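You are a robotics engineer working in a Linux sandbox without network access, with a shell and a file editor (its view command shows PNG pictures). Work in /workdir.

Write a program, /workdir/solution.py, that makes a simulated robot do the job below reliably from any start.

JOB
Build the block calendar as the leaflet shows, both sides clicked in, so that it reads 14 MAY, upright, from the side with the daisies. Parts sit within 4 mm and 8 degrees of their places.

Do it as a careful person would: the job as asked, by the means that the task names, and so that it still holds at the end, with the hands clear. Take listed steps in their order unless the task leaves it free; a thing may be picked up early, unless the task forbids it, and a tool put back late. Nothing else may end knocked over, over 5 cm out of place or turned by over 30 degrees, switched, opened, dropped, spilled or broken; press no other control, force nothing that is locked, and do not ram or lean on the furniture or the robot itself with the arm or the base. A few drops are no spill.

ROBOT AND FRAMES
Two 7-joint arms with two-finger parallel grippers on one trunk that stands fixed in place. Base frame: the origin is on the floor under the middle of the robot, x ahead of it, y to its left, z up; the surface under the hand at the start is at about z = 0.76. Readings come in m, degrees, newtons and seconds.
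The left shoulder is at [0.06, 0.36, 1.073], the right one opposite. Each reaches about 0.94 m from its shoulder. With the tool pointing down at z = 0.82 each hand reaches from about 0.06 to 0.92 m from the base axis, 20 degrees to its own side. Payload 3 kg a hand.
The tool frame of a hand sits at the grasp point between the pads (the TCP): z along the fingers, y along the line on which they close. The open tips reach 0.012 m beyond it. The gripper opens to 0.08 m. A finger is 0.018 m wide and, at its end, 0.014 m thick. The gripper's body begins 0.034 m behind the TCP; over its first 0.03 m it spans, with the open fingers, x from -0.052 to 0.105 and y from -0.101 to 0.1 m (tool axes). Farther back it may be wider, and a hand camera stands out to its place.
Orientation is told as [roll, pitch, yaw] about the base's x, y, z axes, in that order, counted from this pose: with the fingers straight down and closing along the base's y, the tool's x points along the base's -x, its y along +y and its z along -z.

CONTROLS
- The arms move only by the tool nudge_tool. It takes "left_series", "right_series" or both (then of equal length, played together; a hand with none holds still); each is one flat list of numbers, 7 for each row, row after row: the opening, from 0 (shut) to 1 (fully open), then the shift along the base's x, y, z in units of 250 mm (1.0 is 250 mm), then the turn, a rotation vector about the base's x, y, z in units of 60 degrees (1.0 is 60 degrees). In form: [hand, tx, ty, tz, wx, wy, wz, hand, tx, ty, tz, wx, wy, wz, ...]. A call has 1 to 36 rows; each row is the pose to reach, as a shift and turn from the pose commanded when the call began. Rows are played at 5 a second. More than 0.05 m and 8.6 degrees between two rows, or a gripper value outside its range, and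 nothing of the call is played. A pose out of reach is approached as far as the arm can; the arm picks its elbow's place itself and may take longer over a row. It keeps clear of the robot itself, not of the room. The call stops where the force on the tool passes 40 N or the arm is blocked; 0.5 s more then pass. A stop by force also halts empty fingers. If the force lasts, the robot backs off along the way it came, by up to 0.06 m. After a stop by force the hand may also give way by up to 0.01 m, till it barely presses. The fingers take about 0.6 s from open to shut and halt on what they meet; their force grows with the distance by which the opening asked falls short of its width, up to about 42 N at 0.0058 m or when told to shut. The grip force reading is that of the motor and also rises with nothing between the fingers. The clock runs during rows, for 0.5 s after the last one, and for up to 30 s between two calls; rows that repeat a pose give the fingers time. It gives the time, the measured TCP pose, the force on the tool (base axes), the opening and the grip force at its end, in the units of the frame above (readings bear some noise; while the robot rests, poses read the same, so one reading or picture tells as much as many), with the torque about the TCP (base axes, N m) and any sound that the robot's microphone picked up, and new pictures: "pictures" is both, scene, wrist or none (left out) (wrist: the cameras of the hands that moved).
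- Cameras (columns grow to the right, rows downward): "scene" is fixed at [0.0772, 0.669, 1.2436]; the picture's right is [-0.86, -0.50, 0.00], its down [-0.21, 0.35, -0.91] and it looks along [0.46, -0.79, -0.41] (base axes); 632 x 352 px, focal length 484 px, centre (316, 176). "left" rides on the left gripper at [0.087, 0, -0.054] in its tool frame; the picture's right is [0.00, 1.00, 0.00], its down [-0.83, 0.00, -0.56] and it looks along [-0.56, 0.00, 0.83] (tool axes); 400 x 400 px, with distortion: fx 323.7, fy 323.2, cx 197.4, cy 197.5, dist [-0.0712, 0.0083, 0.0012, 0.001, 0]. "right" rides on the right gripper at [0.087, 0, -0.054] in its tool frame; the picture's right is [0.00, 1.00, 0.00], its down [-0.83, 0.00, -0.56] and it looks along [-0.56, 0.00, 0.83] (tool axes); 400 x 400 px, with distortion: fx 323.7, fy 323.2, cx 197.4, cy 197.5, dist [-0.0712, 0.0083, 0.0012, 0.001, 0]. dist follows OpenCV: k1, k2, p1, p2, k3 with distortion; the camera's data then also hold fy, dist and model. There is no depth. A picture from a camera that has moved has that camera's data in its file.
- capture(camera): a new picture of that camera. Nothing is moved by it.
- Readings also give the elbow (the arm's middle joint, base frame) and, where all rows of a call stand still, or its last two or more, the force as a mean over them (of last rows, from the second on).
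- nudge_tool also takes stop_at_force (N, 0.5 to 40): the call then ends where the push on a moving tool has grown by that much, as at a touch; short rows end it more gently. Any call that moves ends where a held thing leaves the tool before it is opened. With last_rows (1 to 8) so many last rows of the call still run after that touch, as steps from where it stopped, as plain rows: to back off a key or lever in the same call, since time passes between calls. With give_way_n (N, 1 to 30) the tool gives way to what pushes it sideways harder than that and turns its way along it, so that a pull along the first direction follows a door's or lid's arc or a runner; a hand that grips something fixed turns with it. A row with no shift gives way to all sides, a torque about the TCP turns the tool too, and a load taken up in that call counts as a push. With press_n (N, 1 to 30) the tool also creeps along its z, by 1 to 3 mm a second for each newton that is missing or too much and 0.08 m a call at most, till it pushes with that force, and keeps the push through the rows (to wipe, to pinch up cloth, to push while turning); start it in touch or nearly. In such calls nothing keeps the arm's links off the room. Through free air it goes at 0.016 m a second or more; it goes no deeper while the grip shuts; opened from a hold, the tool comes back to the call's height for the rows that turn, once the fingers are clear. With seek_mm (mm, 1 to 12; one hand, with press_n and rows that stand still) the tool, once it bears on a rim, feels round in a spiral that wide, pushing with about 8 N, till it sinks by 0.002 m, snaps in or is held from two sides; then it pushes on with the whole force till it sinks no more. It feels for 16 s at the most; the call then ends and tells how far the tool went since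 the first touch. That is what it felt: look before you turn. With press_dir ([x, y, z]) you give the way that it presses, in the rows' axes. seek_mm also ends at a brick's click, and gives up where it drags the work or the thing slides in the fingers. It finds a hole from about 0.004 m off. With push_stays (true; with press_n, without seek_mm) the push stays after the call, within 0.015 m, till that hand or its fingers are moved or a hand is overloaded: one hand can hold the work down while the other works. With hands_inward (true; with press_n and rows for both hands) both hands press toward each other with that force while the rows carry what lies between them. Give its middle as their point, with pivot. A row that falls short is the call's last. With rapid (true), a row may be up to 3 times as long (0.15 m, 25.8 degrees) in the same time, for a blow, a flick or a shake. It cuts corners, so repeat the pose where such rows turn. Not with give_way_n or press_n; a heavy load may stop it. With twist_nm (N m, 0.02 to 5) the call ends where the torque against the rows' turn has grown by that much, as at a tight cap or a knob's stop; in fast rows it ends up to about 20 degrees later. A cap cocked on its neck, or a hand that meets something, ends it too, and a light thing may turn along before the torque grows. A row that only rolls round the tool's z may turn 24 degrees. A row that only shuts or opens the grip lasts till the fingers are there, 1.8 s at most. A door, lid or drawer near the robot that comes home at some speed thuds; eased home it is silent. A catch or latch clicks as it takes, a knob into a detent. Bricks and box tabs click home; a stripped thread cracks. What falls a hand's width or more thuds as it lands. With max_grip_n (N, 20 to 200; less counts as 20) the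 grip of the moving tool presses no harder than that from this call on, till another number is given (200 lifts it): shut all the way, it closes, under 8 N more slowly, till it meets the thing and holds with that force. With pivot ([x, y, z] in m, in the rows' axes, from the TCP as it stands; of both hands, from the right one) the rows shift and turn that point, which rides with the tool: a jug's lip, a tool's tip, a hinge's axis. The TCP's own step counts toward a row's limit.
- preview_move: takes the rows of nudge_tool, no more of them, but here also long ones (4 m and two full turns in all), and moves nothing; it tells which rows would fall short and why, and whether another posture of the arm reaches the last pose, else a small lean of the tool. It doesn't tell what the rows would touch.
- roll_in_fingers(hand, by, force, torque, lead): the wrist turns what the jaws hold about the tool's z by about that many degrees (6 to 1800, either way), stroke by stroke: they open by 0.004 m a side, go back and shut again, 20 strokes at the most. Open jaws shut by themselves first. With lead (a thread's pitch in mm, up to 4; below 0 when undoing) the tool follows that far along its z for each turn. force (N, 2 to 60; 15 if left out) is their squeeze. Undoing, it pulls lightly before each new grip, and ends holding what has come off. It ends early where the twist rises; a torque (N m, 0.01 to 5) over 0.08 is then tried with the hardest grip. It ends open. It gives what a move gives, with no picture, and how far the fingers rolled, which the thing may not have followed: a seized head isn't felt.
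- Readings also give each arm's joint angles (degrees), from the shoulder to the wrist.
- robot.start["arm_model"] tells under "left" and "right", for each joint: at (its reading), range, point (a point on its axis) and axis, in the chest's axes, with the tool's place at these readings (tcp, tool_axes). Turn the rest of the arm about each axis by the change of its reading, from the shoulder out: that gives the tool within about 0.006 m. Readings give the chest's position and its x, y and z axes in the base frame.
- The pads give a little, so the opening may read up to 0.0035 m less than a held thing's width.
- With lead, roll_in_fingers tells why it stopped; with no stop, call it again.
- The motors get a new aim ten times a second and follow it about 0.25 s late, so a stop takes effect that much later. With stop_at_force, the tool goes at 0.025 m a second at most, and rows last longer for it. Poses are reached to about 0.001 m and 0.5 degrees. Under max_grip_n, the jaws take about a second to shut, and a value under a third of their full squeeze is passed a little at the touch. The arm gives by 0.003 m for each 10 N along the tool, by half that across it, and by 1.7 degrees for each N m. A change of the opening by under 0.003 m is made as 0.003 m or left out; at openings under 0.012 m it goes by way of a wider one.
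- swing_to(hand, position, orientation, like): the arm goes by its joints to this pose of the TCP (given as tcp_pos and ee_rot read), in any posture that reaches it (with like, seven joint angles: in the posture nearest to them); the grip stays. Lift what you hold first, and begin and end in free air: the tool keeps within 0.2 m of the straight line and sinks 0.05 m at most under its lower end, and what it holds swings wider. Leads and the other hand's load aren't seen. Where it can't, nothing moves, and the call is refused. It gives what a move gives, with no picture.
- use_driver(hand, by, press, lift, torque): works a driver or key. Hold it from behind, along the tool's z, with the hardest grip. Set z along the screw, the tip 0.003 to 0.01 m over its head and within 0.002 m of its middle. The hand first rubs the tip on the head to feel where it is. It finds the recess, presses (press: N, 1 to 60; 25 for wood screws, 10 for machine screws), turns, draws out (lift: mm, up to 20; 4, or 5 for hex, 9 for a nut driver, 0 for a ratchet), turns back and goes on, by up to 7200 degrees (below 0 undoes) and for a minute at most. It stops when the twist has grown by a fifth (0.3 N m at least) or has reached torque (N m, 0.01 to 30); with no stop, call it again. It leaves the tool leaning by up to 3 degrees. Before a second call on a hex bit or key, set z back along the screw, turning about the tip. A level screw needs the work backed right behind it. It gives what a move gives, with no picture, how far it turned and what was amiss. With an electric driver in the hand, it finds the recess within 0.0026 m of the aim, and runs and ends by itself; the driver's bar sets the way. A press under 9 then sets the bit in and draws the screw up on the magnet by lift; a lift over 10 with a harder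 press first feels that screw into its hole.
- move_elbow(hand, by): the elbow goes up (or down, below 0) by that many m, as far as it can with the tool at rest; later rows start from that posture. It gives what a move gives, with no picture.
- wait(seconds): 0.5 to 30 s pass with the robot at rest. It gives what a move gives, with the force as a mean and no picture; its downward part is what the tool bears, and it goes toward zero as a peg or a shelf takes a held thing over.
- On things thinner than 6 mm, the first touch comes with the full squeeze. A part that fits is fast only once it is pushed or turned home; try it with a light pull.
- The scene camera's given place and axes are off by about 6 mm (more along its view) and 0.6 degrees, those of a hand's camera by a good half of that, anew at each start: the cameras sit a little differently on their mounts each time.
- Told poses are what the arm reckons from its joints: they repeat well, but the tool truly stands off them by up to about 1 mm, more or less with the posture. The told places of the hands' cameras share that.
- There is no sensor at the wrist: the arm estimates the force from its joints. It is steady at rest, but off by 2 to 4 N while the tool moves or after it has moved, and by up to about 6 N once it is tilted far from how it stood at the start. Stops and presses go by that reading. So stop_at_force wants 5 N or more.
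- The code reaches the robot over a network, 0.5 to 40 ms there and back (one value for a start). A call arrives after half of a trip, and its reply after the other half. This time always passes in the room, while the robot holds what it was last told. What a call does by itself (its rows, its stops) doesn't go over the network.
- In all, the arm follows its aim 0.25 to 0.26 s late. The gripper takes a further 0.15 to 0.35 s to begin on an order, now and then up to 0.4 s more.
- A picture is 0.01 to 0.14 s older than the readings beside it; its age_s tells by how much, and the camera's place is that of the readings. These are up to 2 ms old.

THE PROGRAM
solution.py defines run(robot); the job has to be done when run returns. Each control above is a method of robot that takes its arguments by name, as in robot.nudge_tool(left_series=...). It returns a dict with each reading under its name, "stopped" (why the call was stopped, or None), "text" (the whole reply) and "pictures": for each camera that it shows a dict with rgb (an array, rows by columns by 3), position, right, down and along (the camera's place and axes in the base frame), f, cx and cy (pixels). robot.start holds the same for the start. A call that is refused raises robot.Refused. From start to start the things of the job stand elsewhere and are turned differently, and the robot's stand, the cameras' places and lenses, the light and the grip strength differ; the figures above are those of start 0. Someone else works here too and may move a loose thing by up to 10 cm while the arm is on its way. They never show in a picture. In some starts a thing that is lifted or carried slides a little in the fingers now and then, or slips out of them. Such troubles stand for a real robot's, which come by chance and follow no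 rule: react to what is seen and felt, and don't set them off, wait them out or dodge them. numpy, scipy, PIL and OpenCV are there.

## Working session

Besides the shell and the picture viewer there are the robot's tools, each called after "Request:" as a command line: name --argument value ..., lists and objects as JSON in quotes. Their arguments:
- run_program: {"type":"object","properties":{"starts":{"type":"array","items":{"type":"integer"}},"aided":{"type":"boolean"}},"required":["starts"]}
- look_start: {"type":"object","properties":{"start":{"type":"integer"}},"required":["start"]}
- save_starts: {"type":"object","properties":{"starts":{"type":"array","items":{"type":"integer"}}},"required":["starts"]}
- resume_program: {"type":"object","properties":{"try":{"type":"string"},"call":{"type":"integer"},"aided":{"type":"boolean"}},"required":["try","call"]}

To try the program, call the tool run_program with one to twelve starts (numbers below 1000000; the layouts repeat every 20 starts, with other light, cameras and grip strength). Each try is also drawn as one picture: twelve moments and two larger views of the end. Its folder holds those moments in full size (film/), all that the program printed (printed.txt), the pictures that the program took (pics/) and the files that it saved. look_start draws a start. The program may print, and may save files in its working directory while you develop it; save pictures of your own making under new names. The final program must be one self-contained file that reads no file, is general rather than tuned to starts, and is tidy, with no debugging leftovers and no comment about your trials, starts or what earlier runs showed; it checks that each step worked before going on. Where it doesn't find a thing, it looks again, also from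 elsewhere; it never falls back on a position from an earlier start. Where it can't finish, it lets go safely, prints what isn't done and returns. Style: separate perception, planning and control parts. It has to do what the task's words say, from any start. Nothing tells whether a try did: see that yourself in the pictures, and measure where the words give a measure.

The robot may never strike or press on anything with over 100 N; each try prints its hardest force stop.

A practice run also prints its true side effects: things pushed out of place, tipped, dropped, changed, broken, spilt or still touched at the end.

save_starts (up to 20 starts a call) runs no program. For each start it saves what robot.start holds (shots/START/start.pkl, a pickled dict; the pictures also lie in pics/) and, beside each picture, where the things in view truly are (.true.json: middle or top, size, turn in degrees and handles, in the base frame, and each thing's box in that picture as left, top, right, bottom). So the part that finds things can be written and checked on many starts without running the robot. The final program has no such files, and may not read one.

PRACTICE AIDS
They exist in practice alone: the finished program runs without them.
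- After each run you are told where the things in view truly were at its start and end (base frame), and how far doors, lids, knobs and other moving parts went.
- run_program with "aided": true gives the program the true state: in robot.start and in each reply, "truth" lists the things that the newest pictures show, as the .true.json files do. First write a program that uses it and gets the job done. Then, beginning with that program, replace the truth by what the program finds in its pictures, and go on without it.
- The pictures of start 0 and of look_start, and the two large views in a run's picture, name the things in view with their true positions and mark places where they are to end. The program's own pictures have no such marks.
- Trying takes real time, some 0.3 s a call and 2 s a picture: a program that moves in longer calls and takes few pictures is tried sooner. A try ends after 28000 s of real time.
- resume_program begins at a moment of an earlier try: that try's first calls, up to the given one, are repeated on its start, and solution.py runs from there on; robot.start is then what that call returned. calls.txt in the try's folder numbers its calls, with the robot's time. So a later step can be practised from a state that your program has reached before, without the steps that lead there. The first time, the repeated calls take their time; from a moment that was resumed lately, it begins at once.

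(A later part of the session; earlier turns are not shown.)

```bash
cd /workdir; ls; wc -l src/*.py; cat /tmp/c11.py; ls dev
```

```text
dev
pics
runs
shots
solution.py
src
start0
    23 src/00_head.py
   224 src/10_geom.py
   293 src/15_parts.py
   395 src/20_percept.py
    50 src/22_mount.py
    72 src/23_marks.py
   191 src/24_find.py
   124 src/30_plan_arm.py
    70 src/32_plan_route.py
   404 src/34_plan_grasp.py
   155 src/40_control.py
   273 src/50_cell.py
   325 src/60_job.py
  2599 total
exec(open('/workdir/dev/lib.py').read())
d=lambda T:'%s yaw %.0f tilt %.0f'%(T[:3,3].round(3),np.degrees(tool_yaw(T)),np.degrees(np.arccos(-T[2,2])))
for run,n,part in (('033_start32',81,RIGHT_SIDE),('033_start21',96,LEFT_SIDE),('029_start23',168,LEFT_SIDE),('026_start12',111,GREEN_BAR)):
    sc,H,pic=moment(run,n); print(run)
    t=time.time(); o=TransferPlanner(part,sc,H).onward(); print('  onward',len(o),'%.1fs'%(time.time()-t),o and (d(sc.poses[part]@o[0].grasp),d(o[0].target@o[0].grasp),tilt(o[0].target)))
    E=[]
    for i in range(2):
        t=time.time(); p=plan_loosening(part,sc,H,E); print('  ',p and ('%.1f'%p.cost,p.hand.name,d(p.start),((p.end-p.start)[:3,3]*1000).round()),'%.1fs'%(time.time()-t)); E+=[p]*bool(p)
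a.png
b.png
base.py
base2.py
build.py
caps.py
chaos.py
colstat.py
crop.py
dims.py
ed.py
fit0.py
glyphs.pkl
glyphs.py
held.py
leaf.png
lib.py
logrobot.py
m.png
m0.png
m1.png
mk.sh
mkc.sh
mkr.sh
mont.py
pics.py
plan_all.py
rect.py
resume.py
slips.py
smoke.py
sum.py
t_collect.py
t_prev.py
tab.py
tab2.py
tr.py
trace.py
v_cases.py
v_lead.py
v_mom.py
v_search.py
x_cal.py
x_load.py
x_push.py
x_stop.py
```

```bash
cd /workdir; cat src/34_plan_grasp.py
```

```text
HOVER = 60 * MM
SLACK = 4 * MM
SAG = 16 * MM

Transfer = collections.namedtuple("Transfer", "hand grasp width target final")


class Grasps:
    """The ways to hold a shape: tool poses in its frame, with their widths and drawbacks."""

    LEANS = (0, 8, -8, 15, -15, 22, -22, 30, -30, 37, -37, 44, -44, 51, -51)
    OFFSETS = np.array([0, 4, -4, 8, -8, 16, -16, 26, -26, 36, -36, 46, -46]) * MM
    TAB_OFFSETS = np.array([39, -39]) * MM

    def __init__(self, shape):
        found = []
        for axes in right_angle_turns():
            corners = shape.corners @ axes
            room = max(np.ptp(corners[:, 0]) / 2 - 10 * MM, 4.5 * MM)
            if shape is SIDE and axes[1, 1] and axes[2, 0]:
                room = shape.half[2] - 10 * MM
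                found += self._entering(corners[8:], axes, self.TAB_OFFSETS, self.LEANS[:5])
            found += self._entering(corners, axes, self.OFFSETS[np.abs(self.OFFSETS) < room],
                                    self.LEANS)
        tools, widths, costs = (np.array(field) for field in zip(*found))
        clear = HAND_BODY.clearance(tools, shape.blocks) > 3 * MM
        self.tools, self.widths, self.costs = tools[clear], widths[clear], costs[clear]
        self.symmetries = np.array(shape.symmetries)
        twins = (self.symmetries[:, None] @ self.tools).reshape(len(self.symmetries), -1, 16)
        self.twins = KDTree(self.tools.reshape(-1, 16)).query(twins)[1]

    @staticmethod
    def _entering(corners, axes, offsets, leans):
        """The grasps that close along the axes' y and come in along their z."""
        length, width, depth = np.ptp(corners, axis=0)
        if width > WIDEST_GAP - 3 * MM:
            return
        full = min(depth - 2.5 * MM, 0.42 * depth + 4.5 * MM)
        for bite, lean, offset in itertools.product(
                (full, 0.7 * full) if full > 9 * MM else (full,), leans, offsets):
            sine, cosine = np.sin(np.radians(lean)), np.cos(np.radians(lean))
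            tip = max(12 * cosine + 6 * abs(sine), 10 * cosine + 9 * abs(sine)) * MM
            touch = max(FINGER_REACH - bite / 2, 2 * MM)
            position = (offset - touch * sine, 0, corners[:, 2].min() + bite - tip)
            area = min(bite, 19 * MM) * min(length / 2 + 6 * MM - abs(offset), length, 18 * MM)
            cost = (150 * MM ** 2 / area + abs(offset) / (16 * MM) + abs(lean) / 100
                    + 0.3 * (bite < full) + 1.5 * (width > WIDEST_GAP - 10 * MM))
            yield pose(axes @ position, axes @ turn(EY, lean)), width, cost

    def costs_at(self, frames, hands, obstacles):
        """The cost of each grasp, by frame, hand and grasp; infinite where it won't do."""
        tools = np.asarray(frames)[:, None] @ self.tools
        costs = np.full((len(frames), len(hands), len(self.tools)), np.inf, np.float32)
        upright = (tools[..., 2, 2] < -0.4) & (np.abs(tools[..., 2, 1]) < 0.65)
        for width in np.unique(self.widths):
            at, grasp = np.nonzero(upright & (self.widths == width))
            costs[at, :, grasp] = approach_costs(tools[at, grasp], width + SLACK, hands, obstacles)
        return costs

    def any_way_round(self, frames, hands, obstacles):
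        """The frames in all turns that keep the shape, and the grasps' costs at those."""
        costs = np.concatenate([self.costs_at([frame], hands, obstacles) for frame in frames])
        return ((np.asarray(frames)[:, None] @ self.symmetries).reshape(-1, 4, 4),
                costs[:, :, self.twins].swapaxes(1, 2).reshape(-1, *costs.shape[1:]))


@functools.lru_cache
def grasps_of(shape):
    return Grasps(shape)


def grasp_costs(part, scene, hands, obstacles):
    """What it costs to take the part where it is, by hand and grasp."""
    grasps = grasps_of(part.shape)
    return grasps.costs_at([scene.poses[part]], hands, obstacles)[0] + grasps.costs


def way_in(tools):
    """The poses by which a tool comes to its place: first along the fingers, then straight down."""
    poses = np.repeat(np.asarray(tools)[None], 5, axis=0)
    for frames, share in zip(poses, (0.75, 0.75, 0.5, 0.25, 0)):
        frames[..., 2, 3] += share * HOVER
    poses[0, ..., :3, 3] -= 0.25 * HOVER * poses[0, ..., :3, 2]
    return poses


def approach_costs(tools, gap, hands, obstacles):
    """What it costs each hand to come down to each tool pose with the fingers that far apart."""
    costs = np.full((len(tools), len(hands)), np.inf)
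    fingers, index = finger_boxes(gap), np.arange(len(tools))
    space = np.full(len(tools), Boxes.FAR)
    for stage in way_in(tools)[::-1]:
        raised = stage[index]
        space[index] = np.minimum(space[index], HAND_BODY.clearance(raised, obstacles))
        index = index[(space[index] > 3 * MM) & (fingers.clearance(raised, obstacles) > 1.1 * MM)]
    tools = tools[index]
    room = np.column_stack([hand.kinematics.room(tools) for hand in hands])
    cramped = finger_boxes(gap + 6 * MM).clearance(tools, obstacles) < 1.1 * MM
    shared = cramped + (lean_of(tools) / 30) ** 2 + ((12 - space[index] / MM).clip(0) / 5) ** 2
    costs[index] = np.where(room > 0, shared[:, None] + ((20 - room).clip(0) / 12) ** 2, np.inf)
    return costs


def fits(hand, tool, gap, obstacles):
    """Tells whether the hand can still come to that pose, with less to spare than is planned."""
    return (hand.kinematics.room(tool)[0] > -4 and HAND_BODY.clearance(tool, obstacles)[0] > 1.5 * MM
            and finger_boxes(gap).clearance(tool, obstacles)[0] > 0)


def widest_gap(tool, width, obstacles):
    """An opening with good room round a part that the hand can come down with, or None."""
    way = way_in(tool)[1:]
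    if HAND_BODY.clearance(way, obstacles).min() > 1.5 * MM:
        for extra, margin in ((16, 1.5), (10, 1.5), (7, 1.0), (4, 0.3)):
            gap = min(width + extra * MM, WIDEST_GAP)
            if finger_boxes(gap).clearance(way, obstacles).min() > margin * MM:
                return gap
    return None


def lift_over(part, target, things):
    """How high above the target the part is clear of everything, even if it sags in the grip."""
    lifts = np.arange(24, 100, 2) * MM
    space = part.shape.blocks.clearance([shifted(target, lift * EZ) for lift in lifts], things)
    return lifts[np.argmax((space > 5 * MM) | (lifts == lifts[-1]))] + SAG


def plan_put_down(hand, scene):
    """A pose in which the hand can set down what it holds, as it holds it."""
    part = hand.load.part
    rests = np.array([rest @ same for rest in staging_poses(part, scene)
                      for same in part.shape.symmetries])
    tools = rests @ inverse(hand.load.pose)
    costs = approach_costs(tools, hand.load.width + SLACK, [hand], scene.obstacles([part]))[:, 0]
    return rests[np.argmin(np.minimum(costs, 100 + 100 * tools[:, 2, 2]) + effort(hand, tools) / 5)]


def free_spots(part, scene, count):
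    """Points on the board, apart from each other, with room for the part to be set down."""
    grid = [(x, y, 0) for x in range(-250, 251, 20) for y in range(-80, 61, 20)]
    points = apply(scene.board, np.array(grid) * MM)
    taken = Boxes.union([scene.things([part]), PUSH_LANE.moved(scene.poses[PLINTH])])
    space = taken.distances(points + 10 * MM * EZ).min(1) - part.shape.radius
    near = (scene.poses[part] + scene.poses[PLINTH])[:3, 3] / 2
    merit = np.minimum(space, 0.04) - 0.08 * np.linalg.norm(points - near, axis=1)
    spots = []
    for point in points[np.argsort(-merit)][space[np.argsort(-merit)] > 8 * MM]:
        if len(spots) < count and all(np.linalg.norm(point - spot) > 0.075 for spot in spots):
            spots.append(point)
    return spots


def staging_poses(part, scene):
    """Poses for the part to rest in between two grasps; a side may also stand in the rack."""
    shape = part.shape
    poses = [shape.resting(turn(EZ, angle) @ shape.stance, *spot[:2], scene.floor)
             for spot in free_spots(part, scene, 4) for angle in range(0, shape.period, 30)]
    if shape is SIDE:
        others = [frame[:3, 3] for other, frame in scene.poses.items() if other is not part]
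        poses += [seat for seat in scene.rack @ np.array(RACK_SEATS)
                  if np.linalg.norm(others - seat[:3, 3], axis=1).min() > 0.03]
    return poses


def tipped(part, frame, floor):
    """Poses on an edge from which the part tips into that pose when it is let go."""
    half, rotation = part.shape.half, frame[:3, :3]
    angle = 70 if part.shape in (SIDE, SLAB) else 20
    return [part.shape.resting(turn(rotation[:, axis], sign * angle) @ rotation, *frame[:2, 3], floor)
            for axis in range(3) for sign in (-1, 1)
            if abs(rotation[2, axis]) < 0.1 and half[axis] == half.max()]


class TransferPlanner:
    """Finds the next move of a part toward its place: straight there or by way of the board.

    mishaps: (hand, tool pose) of earlier grasps that went wrong; others are preferred, and a
    spot where that happened three times is given up
    """

    REGRASP = 4.0

    def __init__(self, part, scene, hands, mishaps=()):
        self.part, self.scene, self.hands, self.grasps = part, scene, hands, grasps_of(part.shape)
        self.obstacles = Boxes.union([scene.obstacles([part]), scene.calendar_before(part)])
        self.take = grasp_costs(part, scene, hands, scene.obstacles([part]))
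        tools, failures = scene.poses[part] @ self.grasps.tools, 0
        for hand, tool in mishaps:
            alike = np.linalg.norm(tools[:, :3, :3] - tool[:3, :3], axis=(1, 2)) < 0.5
            self.take[hands.index(hand), alike] += 1.0
            failures += ((np.linalg.norm(tools[:, :3, 3] - tool[:3, 3], axis=1) < 7 * MM)
                         & (np.abs(tools[:, :3, 1] @ tool[:3, 1]) > 0.9))
        self.take += np.where(failures < 3, failures, np.inf)
        self.targets = scene.set_downs(part)
        later = STEPS[STEPS.index(part):]
        in_calendar = [other for other in later if other in scene.poses
                       and scene.over_plinth(scene.poses[other][:3, 3])]
        self.put = self.grasps.costs_at(self.targets, hands, Boxes.union(
            [scene.obstacles([part] + in_calendar), scene.calendar_before(part)]))

    def onward(self):
        """The transfers that lead toward the part's place, the best one first."""
        if not np.isfinite(self.take).any() or not np.isfinite(self.put).any():
            return []
        found = self._ranked(self.take + self.put, self.targets, True)
        if not found or found[0][0] > self.take.min() + self.put.min() + self.REGRASP + 1.5:
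            found += self._by_the_board(False)
        if min(found, key=lambda pair: pair[0], default=[np.inf])[0] > 14:
            found += self._by_the_board(True)
        return [transfer for _, transfer in sorted(found, key=lambda pair: pair[0])]

    def aside(self):
        """The transfers to a spot from which the part can be fetched when its turn comes."""
        return [transfer for _, transfer in self._by_the_board(False, 50.0)]

    def _ranked(self, costs, targets, final, count=40):
        """The cheapest (cost, transfer) pairs from costs by target, hand and grasp."""
        order, ranked = np.argpartition(costs, count, axis=None)[:count], []
        for at, arm, index in zip(*np.unravel_index(order, costs.shape)):
            hand, grasp = self.hands[arm], self.grasps.tools[index]
            if np.isfinite(costs[at, arm, index]):
                tools = np.array([hand.aim, self.scene.poses[self.part] @ grasp,
                                  targets[at] @ grasp])
                turning = np.abs(np.diff(hand.kinematics.wrist_yaw(tools))) @ (0.03, 0.12)
                ranked.append((costs[at, arm, index] + turning, Transfer(
                    hand, grasp, self.grasps.widths[index], targets[at], final)))
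        return sorted(ranked, key=lambda pair: pair[0])

    def _by_the_board(self, tipping, dead_end=np.inf):
        """Works back from the place, grasp by grasp, through the poses the part can rest in."""
        rests = staging_poses(self.part, self.scene)
        if not rests:
            return []
        edges = [(edge, index) for index, rest in enumerate(rests[:len(rests) // 2])
                 for edge in tipped(self.part, rest, self.scene.floor) if tipping]
        releases, costs = self.grasps.any_way_round(
            rests + [edge for edge, _ in edges], self.hands, self.obstacles)
        turns = len(self.grasps.symmetries)
        settles = np.add.outer(np.array([*range(len(rests)), *(index for _, index in edges)])
                               * turns, np.arange(turns)).ravel()
        at_rest, to_go = costs[:len(rests) * turns], self.put.min(0)
        for _ in range(5):
            onward = np.minimum((at_rest + (self.grasps.costs + to_go)).min((1, 2)), dead_end)
            through = costs + np.float32(onward[settles, None, None] + self.REGRASP)
            to_go = np.minimum(to_go, through.min(0))
        return self._ranked(np.float32(self.take) + through, releases, False)


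def in_the_way(part, scene, hands):
    """A part to be set aside before this one is fitted, or None.

    That is one that lies in the calendar too early, one that the growing calendar would hem
    in, or one that keeps the hands from taking this part or from pushing it.
    """
    later = [other for other in STEPS[STEPS.index(part) + 1:] if other in scene.poses]
    for other in reversed(later):
        if scene.over_plinth(scene.poses[other][:3, 3]) and other not in scene.built:
            return other
    for other in later:
        if other not in scene.built and other.shape is not SIDE:
            turn_come = Boxes.union([scene.obstacles(STEPS[:STEPS.index(other) + 1]),
                                     scene.calendar_before(other)])
            then = grasp_costs(other, scene, hands, turn_come).min()
            if then > 5 and grasp_costs(other, scene, hands, scene.obstacles([other])).min() < then - 2:
                return other
    if next_stroke(part, scene) is not None:
        lane = PUSH_LANE.moved(scene.poses[PLINTH])
        for other in reversed(later):
            if other.shape.blocks.clearance(scene.poses[other], lane)[0] < 0:
                return other
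    if not np.isfinite(grasp_costs(part, scene, hands, scene.obstacles([part]))).any():
        for other in later:
            if np.isfinite(grasp_costs(part, scene, hands, scene.obstacles([part, other]))).any():
                return other
    return None


# A stroke runs along the y of its start, which is level with the part's underside.
Stroke = collections.namedtuple("Stroke", "start length result")
Push = collections.namedtuple("Push", "cost hand gap start end result")


class AskewBar:
    """A bar's ends in the calendar's axes, mirrored so that its right end is the one ahead.

    leading, trailing: how far each end's back corner is behind the sides' front edges
    play: how far the leading end is from the side next to it
    """

    def __init__(self, part, frame, scene):
        local = inverse(scene.poses[PLINTH]) @ frame
        yaw = twist_between(part.nearest_variant(part.place, local), local)[5]
        self.lead, self.yaw = (1 if yaw > 0 else -1), abs(yaw)
        self.x, self.y, self.z = local[:3, 3] * (self.lead, 1, 1)
        corners = BAR.half[:2] * [(-1, 1), (1, 1), (1, -1)]
        trailing, back, front = (self.x, self.y) + corners @ turn(EZ, np.degrees(self.yaw))[:2, :2].T
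        self.trailing_corner = trailing
        self.leading, self.trailing = back[1] - ENTRANCE, trailing[1] - ENTRANCE
        self.play = HALF_WAY_ACROSS - front[0] + max(ENTRANCE - front[1], 0) * np.tan(self.yaw)


def next_stroke(part, scene):
    """The push that takes a bar on the plinth toward its place, or None if there is none.

    A bar that would catch on a side is first pushed sideways.
    """
    plinth, frame = scene.poses[PLINTH], scene.poses[part]
    if part.shape is not BAR or np.degrees(np.hypot(*scene.misplacement(part)[3:5])) > 5:
        return None
    bar = AskewBar(part, frame, scene)
    if (abs(bar.z - BAR.half[2]) > 2 * MM or abs(bar.x) > 12 * MM or np.degrees(bar.yaw) > 40
            or bar.leading < 1.5 * MM or bar.y > part.place[1, 3]):
        return None
    if bar.trailing > 1.5 * MM or bar.play < 1.5 * MM:
        y = bar.y - BAR.half[1] / np.cos(bar.yaw) - 12 * MM * np.tan(bar.yaw) - 3 * MM
        return Stroke(plinth @ pose((bar.lead * bar.x, y, 0)),
                      part.place[1, 3] - BAR.half[1] + 0.6 * MM - y,
                      part.nearest_variant(scene.place(part), frame))
    x, y = bar.trailing_corner
    start = pose((bar.lead * (x - 3 * MM), min(y - 6 * MM, ENTRANCE - 12 * MM), 0),
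                 turn(EZ, -90 * bar.lead))
    slant = max(y - start[1, 3] - 8 * MM, 0) * np.tan(bar.yaw)
    return Stroke(plinth @ start, bar.play + slant + 4.5 * MM,
                  shifted(frame, (bar.play + slant) * (plinth @ start)[:3, 1]))


def loosening_strokes(part, scene):
    """The strokes along its own axes by which a part can be slid; it may graze things then."""
    shape, frame, obstacles = part.shape, scene.poses[part], scene.obstacles([part])
    outline = apply(frame, np.linspace(*shape.edges.swapaxes(0, 1), 15).reshape(-1, 3))

    def space(frame):
        return shape.solids.clearance(shifted(frame, 1.5 * MM * EZ), obstacles)[0]

    for way in [sign * axis for axis in frame[:3, :3].T if abs(axis[2]) < 0.7 for sign in (1, -1)]:
        middle, starts = pose(frame[:3, 3], turn(EZ, heading(way) - 90)), []
        x, y, z = apply(inverse(middle), outline).T
        for aside in (0, 0.55 * x.min(), 0.55 * x.max()):
            met = np.abs(x - aside) < FINGER_THICKNESS
            rear = y[met].min()
            starts.append(middle @ pose((aside, rear - 3 * MM, z[met & (y < rear + 5 * MM)].min())))
        for length in np.arange(15, 110, 15) * MM:
            moved = shifted(frame, length * middle[:3, 1])
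            if (space(moved) < min(space(frame), 0) - 2 * MM - 0.15 * length
                    or scene.on_board(moved[:3, 3]) != scene.on_board(frame[:3, 3])):
                break
            level = scene.settled(part, moved)
            yield from (Stroke(start, length + 3 * MM, level if space(level) > 0 else moved)
                        for start in starts)


def pushes(part, stroke, gap, tools, scene, hands):
    """The pushes that make the stroke, from tool poses in the frame of its start."""
    ways = np.array([shifted(stroke.start, along * stroke.start[:3, 1]) @ tools
                     for along in np.linspace(0, stroke.length, 3)])
    costs = np.max([approach_costs(way, gap, hands, scene.obstacles([part])) for way in ways], 0)
    costs += lean_of(tools)[:, None] / 20
    costs += np.column_stack([effort(hand, ways[0]) for hand in hands]) / 20
    clear = hand_boxes(gap).clearance(ways[0], part.shape.blocks.moved(scene.poses[part])) > 0
    return [Push(costs[index, arm], hands[arm], gap, *ways[::2, index], stroke.result)
            for index, arm in np.argwhere(np.isfinite(costs) & clear[:, None])]


def pushing_tools(gap, yaws):
    """Tool poses with the fingers' tips just behind and above the start of a stroke."""
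    tools = []
    for yaw, lean in itertools.product(yaws, Grasps.LEANS[:13]):
        tool = tool_pose(15.5 * MM * EZ, yaw, lean)
        tool[1, 3] = -11 * MM if yaw % 180 else -gap / 2 - FINGER_THICKNESS
        tools.append(shifted(tool, -7 * MM * tool[:3, 2] * (1, 1, 0)))
    return np.array(tools)


def cheapest(options):
    return min(options, key=lambda option: option.cost, default=None)


def plan_push(part, scene, hands):
    """The best way to make a bar's next stroke with the back of a finger, or None."""
    stroke = next_stroke(part, scene)
    return stroke and cheapest(
        push for gap in (0.03, 0.05, 0.065, 0.08)
        for push in pushes(part, stroke, gap, pushing_tools(gap, (0, 180)), scene, hands))


def plan_loosening(part, scene, hands, earlier):
    """The best push that slides a hemmed-in part toward where a hand can take it, or None.

    earlier: the pushes made so far; others are preferred
    """
    grasps, tools, options = grasps_of(part.shape), pushing_tools(0, (0, 90, 180, 270)), []
    spots = np.reshape(free_spots(part, scene, 4), (-1, 3))
    for stroke in loosening_strokes(part, scene):
        push = cheapest(pushes(part, stroke, 0, tools, scene, hands))
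        if push is not None:
            take = grasps.costs_at([stroke.result], hands, scene.obstacles([part])) + grasps.costs
            to_go = np.linalg.norm(spots - stroke.result[:3, 3], axis=1).min(initial=1.0)
            off_middle = abs(apply(inverse(stroke.start), stroke.result[:3, 3])[0])
            repeats = sum(distance_and_angle(push.start, old.start)[0] < 7 * MM for old in earlier)
            options.append(push._replace(cost=push.cost + min(take.min(), 20) + 20 * repeats
                                         + (stroke.length + 2 * to_go + 5 * off_middle) / 0.04))
    return cheapest(options)
```

```bash
cd /workdir; cat src/60_job.py
```

```text
# ======================================================================================
# Job
# ======================================================================================

class Builder:
    """Does the leaflet's steps in order, and takes up again whatever didn't come off."""

    ROUNDS = 60
    SETBACKS = 12

    def __init__(self, robot):
        self.cell = Cell(robot)
        self.clicked = set()
        self.corner_seen = False
        self.loosenings = []
        self.mishaps = collections.defaultdict(list)
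        self.setbacks = collections.Counter()

    @property
    def scene(self):
        return self.cell.scene

    def missing(self):
        return [part for part in STEPS if self.scene is None or part not in self.scene.built]

    def build(self):
        self.cell.survey()
        for _ in range(self.ROUNDS):
            part = next(iter(self.missing()), None)
            try:
                self.free_hands()
                if part is not None:
                    self.advance(part)
                elif self.inspect():
                    return
            except Setback as setback:
                print(f"Trying again: {setback}.")
                self.setbacks[part] += 1
                if self.setbacks[part] > self.SETBACKS:
                    raise
        raise Setback("it takes too many goes")

    def sits(self, part, distance=2.5 * MM, angle=4.0):
        twist = self.scene.misplacement(part)
        return (np.linalg.norm(twist[:3]) < distance
                and np.degrees(np.linalg.norm(twist[3:])) < angle
                and (part.shape is not SIDE or part in self.clicked))

    def advance(self, part):
        """Looks at the part and does the one thing that brings it nearer to its place."""
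        cell, scene = self.cell, self.scene
        cell.locate(part)
        if cell.calendar_strayed:
            cell.locate_calendar()
            cell.locate(part)
        if self.sits(part):
            scene.built.append(part)
            print(f"The {part.name} is in its place.")
        elif (plan := plan_push(part, scene, cell.hands)) is not None:
            self.push(part, plan)
        elif (other := in_the_way(part, scene, cell.hands)) is not None:
            cell.locate(other)
            self.transfer(other, self.planner(other).aside())
        else:
            self.transfer(part, self.planner(part).onward())

    def planner(self, part):
        return TransferPlanner(part, self.scene, self.cell.hands, self.mishaps[part])

    def transfer(self, part, options):
        if not options:
            self.make_room(part)
            return
        hand, grasp, width, target, final = options[0]
        attempt = (hand, self.scene.poses[part] @ grasp)
        try:
            self.pick(hand, part, grasp, width)
            self.put(hand, target, final)
        except Setback:
            self.mishaps[part].append(attempt)
            raise

    def make_room(self, part):
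        """Sees if the hands have more room than is assumed; failing that, slides the part free."""
        cell, scene = self.cell, self.scene
        if not self.corner_seen:
            self.corner_seen = True
            cell.locate_gift_box()
            return
        self.mishaps[part].clear()
        plan = plan_loosening(part, scene, cell.hands, self.loosenings)
        if plan is None:
            self.corner_seen = scene.gift_box is not None
            raise Setback(f"there is no way to move the {part.name}")
        self.loosenings.append(plan)
        self.push(part, plan)
        raise Setback(f"the {part.name} had to be slid free")

    def pick(self, hand, part, grasp, width):
        cell, scene = self.cell, self.scene
        planned = scene.poses[part]
        cell.move(hand, way_in(planned @ grasp)[0])
        picture = hand.look()
        if part not in cell.observe([picture], part):
            raise Setback(f"the {part.name} isn't where it was")
        cell.reads(part, [picture])
        distance, angle = distance_and_angle(planned, scene.poses[part])
        if distance > 8 * MM or angle > 8:
            raise Setback(f"the {part.name} isn't where it was")
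        tool = scene.poses[part] @ grasp
        gap = widest_gap(tool, width, scene.obstacles([part]))
        if gap is None:
            raise Setback(f"there is no room for the fingers at the {part.name}")

        hand.set_gap(gap)
        if hand.feel(*way_in(tool)[1:]):
            hand.back_off()
            raise Setback(f"the hand touched something above the {part.name}")
        hand.set_gap(0)
        if not -3.5 * MM < hand.gap - width < 1.5 * MM:
            hand.set_gap(max(gap, hand.gap + SLACK))
            hand.back_off()
            raise Setback(f"the fingers didn't close on the {part.name}")
        hand.load = Load(part, inverse(grasp), width)
        hand.rise(lift_over(part, scene.poses[part], scene.things([part])))
        hand.check_hold()

    def measure_load(self, hand):
        """Sees how the part sits in the fingers. Returns the parts that the picture shows."""
        cell, scene, part = self.cell, self.scene, hand.load.part
        hand.check_hold()
        picture = hand.look()
        sighting = track_load(part, picture.tool @ hand.load.pose, picture, scene)
        if sighting.support < SEEN:
            return set()
        hand.load = hand.load._replace(pose=inverse(picture.tool) @ sighting.pose)
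        return {part, *cell.observe([picture])}

    def destination(self, part, planned):
        """The pose in which to let the part go in the calendar, as the calendar now stands."""
        scene = self.scene
        target = least_turned(scene.set_downs(part), planned)
        if part.shape is CUBE:
            shift = -0.3 * MM if part is PINK_CUBE else (scene.misplacement(PINK_CUBE)[0] - 1 * MM) / 2
            target = shifted(target, scene.poses[PLINTH][:3, 0] * shift)
        return target

    def put(self, hand, target, final):
        cell, scene, part = self.cell, self.scene, hand.load.part
        looked = False
        for _ in range(5):
            lift = lift_over(part, target, scene.things([part])) * EZ
            cell.move(hand, shifted(target @ inverse(hand.load.pose), lift))
            seen = self.measure_load(hand)
            if part not in seen:
                raise Setback(f"the {part.name} doesn't sit in the fingers as it should")
            if final and PLINTH not in seen and (cell.calendar_strayed or not looked):
                cell.locate_calendar()
                looked, target = True, self.destination(part, target)
                continue
            if final:
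                target = self.destination(part, target)
            tool = target @ inverse(hand.load.pose)
            if not fits(hand, tool, hand.load.width + SLACK, scene.obstacles([part])):
                raise Setback(f"the hand has no room to set the {part.name} down")
            if distance_and_angle(hand.aim, shifted(tool, lift)) > (6 * MM, 0):
                continue
            if self.lower(hand, tool, lift, final):
                self.let_go(hand)
                return
            hand.rise(lift[2])
            looked = False
        raise Setback(f"the {part.name} doesn't go down into its place")

    def lower(self, hand, tool, lift, final):
        """Brings the held part down. Tells whether it arrived."""
        part, clicks = hand.load.part, hand.clicks
        way = [shifted(tool, lift - 3 * MM * EZ), shifted(tool, -0.5 * MM * EZ)]
        if final and part is PINK_CUBE:
            inward = 2.5 * MM * self.scene.poses[PLINTH][:3, 0]
            way[:1] = [shifted(way[0], inward), shifted(tool, inward + 4 * MM * EZ),
                       shifted(tool, 3 * MM * EZ)]
        if final and part.shape is BAR:
            bar = AskewBar(part, tool @ hand.load.pose, self.scene)
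            across = (bar.play + 1 * MM) * bar.lead * self.scene.poses[PLINTH][:3, 0]
            way[1:] = [shifted(tool, 1.5 * MM * EZ), shifted(tool, across + 1.5 * MM * EZ),
                       shifted(way[1], across)]
        hand.feel(*way, stride=3.5 * MM)
        hand.check_hold()

        def height():
            return hand.tool[2, 3] - tool[2, 3]

        if final and part.shape is SIDE:
            for force in (12, 18):
                if 7 * MM < height() < 12 * MM:
                    hand.press(force)
            if 7 * MM < height() < 12 * MM:
                hand.seek()
            for force in (27, 36):
                if -4 * MM < height() < 7 * MM and hand.clicks == clicks:
                    hand.press(force)
            if hand.clicks > clicks:
                self.clicked.add(part)
            return part in self.clicked
        if 5 * MM < height() < 15 * MM and (part.shape is SIDE or (part is ROOF and final)):
            hand.seek()
        return height() < 5 * MM

    def let_go(self, hand):
        part, scene = hand.load.part, self.scene
        scene.poses[part] = scene.settled(part, hand.tool @ hand.load.pose)
        gap = widest_gap(hand.aim, hand.load.width, scene.obstacles([part]))
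        hand.set_gap(gap or hand.load.width + SLACK)
        hand.load = None
        hand.back_off()
        hand.set_gap(WIDEST_GAP)

    def push(self, part, plan):
        """Makes one stroke with the fingers against the part."""
        cell, scene, hand = self.cell, self.scene, plan.hand
        cell.move(hand, way_in(plan.start)[0])
        if self.contradicts(hand.look(), part):
            raise Setback(f"the {part.name} isn't where it was")
        hand.set_gap(plan.gap)
        touched = hand.feel(*way_in(plan.start)[1:])
        if not touched:
            hand.feel(plan.end, force=10, stride=3 * MM)
            hand.glide(shifted(hand.aim, 2 * MM * unit((plan.start - plan.end)[:3, 3])))
            scene.poses[part] = plan.result
        hand.back_off()
        hand.set_gap(WIDEST_GAP)
        if touched:
            raise Setback(f"the hand touched something beside the {part.name}")

    def contradicts(self, picture, part):
        """Tells whether the picture shows the calendar or the part other than they were seen."""
        cell, scene = self.cell, self.scene
        before = {thing: scene.poses[thing] for thing in (PLINTH, part)}
        cell.observe([picture], part)
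        return cell.calendar_strayed or any(
            thing not in scene.poses or distance_and_angle(frame, scene.poses[thing])[0] > 3 * MM
            for thing, frame in before.items())

    def inspect(self):
        """Looks the finished calendar over from the daisies. What is amiss is to be done again."""
        cell, scene = self.cell, self.scene
        pictures = []
        for _ in range(3):
            pictures.append(cell.look_at_front(pictures))
            if PLINTH not in cell.observe(pictures[-1:]):
                cell.locate_calendar()
                pictures = []
                continue
            amiss = [part for part in STEPS if not self.looks_right(part, pictures)]
            if not amiss:
                return True
        if pictures:
            scene.built = [part for part in scene.built if part in (GREEN_BAR, ORANGE_BAR)
                           or STEPS.index(part) < STEPS.index(amiss[0])]
            scene.read.difference_update(amiss)
        raise Setback("the calendar doesn't look as the leaflet shows")

    def looks_right(self, part, pictures):
        """Tells whether the part is in its place and reads right, as far as it shows at all."""
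        scene = self.scene
        if part in (GREEN_BAR, ORANGE_BAR):
            return True
        sighting = track(part, scene.poses[part], pictures, scene)
        if sighting.support < SEEN or sighting.colour < 0.3:
            return False
        scene.poses[part] = sighting.pose
        blockers = view_blockers(scene, [part])
        return self.sits(part, 3.5 * MM, 6.0) and all(
            sum(mark_evidence(part.shape, sighting.pose, mark, picture, blockers)
                for picture in pictures) > 0 for mark in part.marks[:1])

    def free_hands(self):
        """Sets down what a hand still holds, or notes that it is gone."""
        for hand in self.cell.hands:
            if hand.load and not hand.lost_load:
                self.put_down(hand)
            if hand.load:
                self.scene.drop(hand.load.part, hand.tool @ hand.load.pose)
                hand.load = None
            if hand.opening < WIDEST_GAP:
                hand.set_gap(WIDEST_GAP)

    def put_down(self, hand):
        """Sets the held part down on the board; by feel alone if it isn't seen in the fingers."""
        scene, part = self.scene, hand.load.part
        scene.poses[part] = hand.aim @ hand.load.pose
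        target = plan_put_down(hand, scene)
        self.cell.move(hand, shifted(target @ inverse(hand.load.pose), HOVER * EZ))
        self.measure_load(hand)
        tool = target @ inverse(hand.load.pose)
        if not fits(hand, tool, hand.load.width + SLACK, scene.obstacles([part])):
            tool = shifted(hand.aim, -HOVER * EZ)
        hand.feel(tool)
        self.let_go(hand)

    def finish(self):
        """Leaves both hands empty and out of the way."""
        for _ in range(3 * (self.scene is not None)):
            try:
                self.free_hands()
                for hand in (self.cell.active, self.cell.other(self.cell.active)):
                    self.cell.park(hand)
                return
            except Setback as setback:
                print(f"Clearing the hands again: {setback}.")


def run(robot):
    builder = Builder(robot)
    try:
        builder.build()
        print("The calendar is built and reads 14 MAY.")
    except Setback as setback:
        print(f"Not finished, as {setback}. Not in place: "
              + ", ".join(part.name for part in builder.missing()) + ".")
    finally:
        builder.finish()
```

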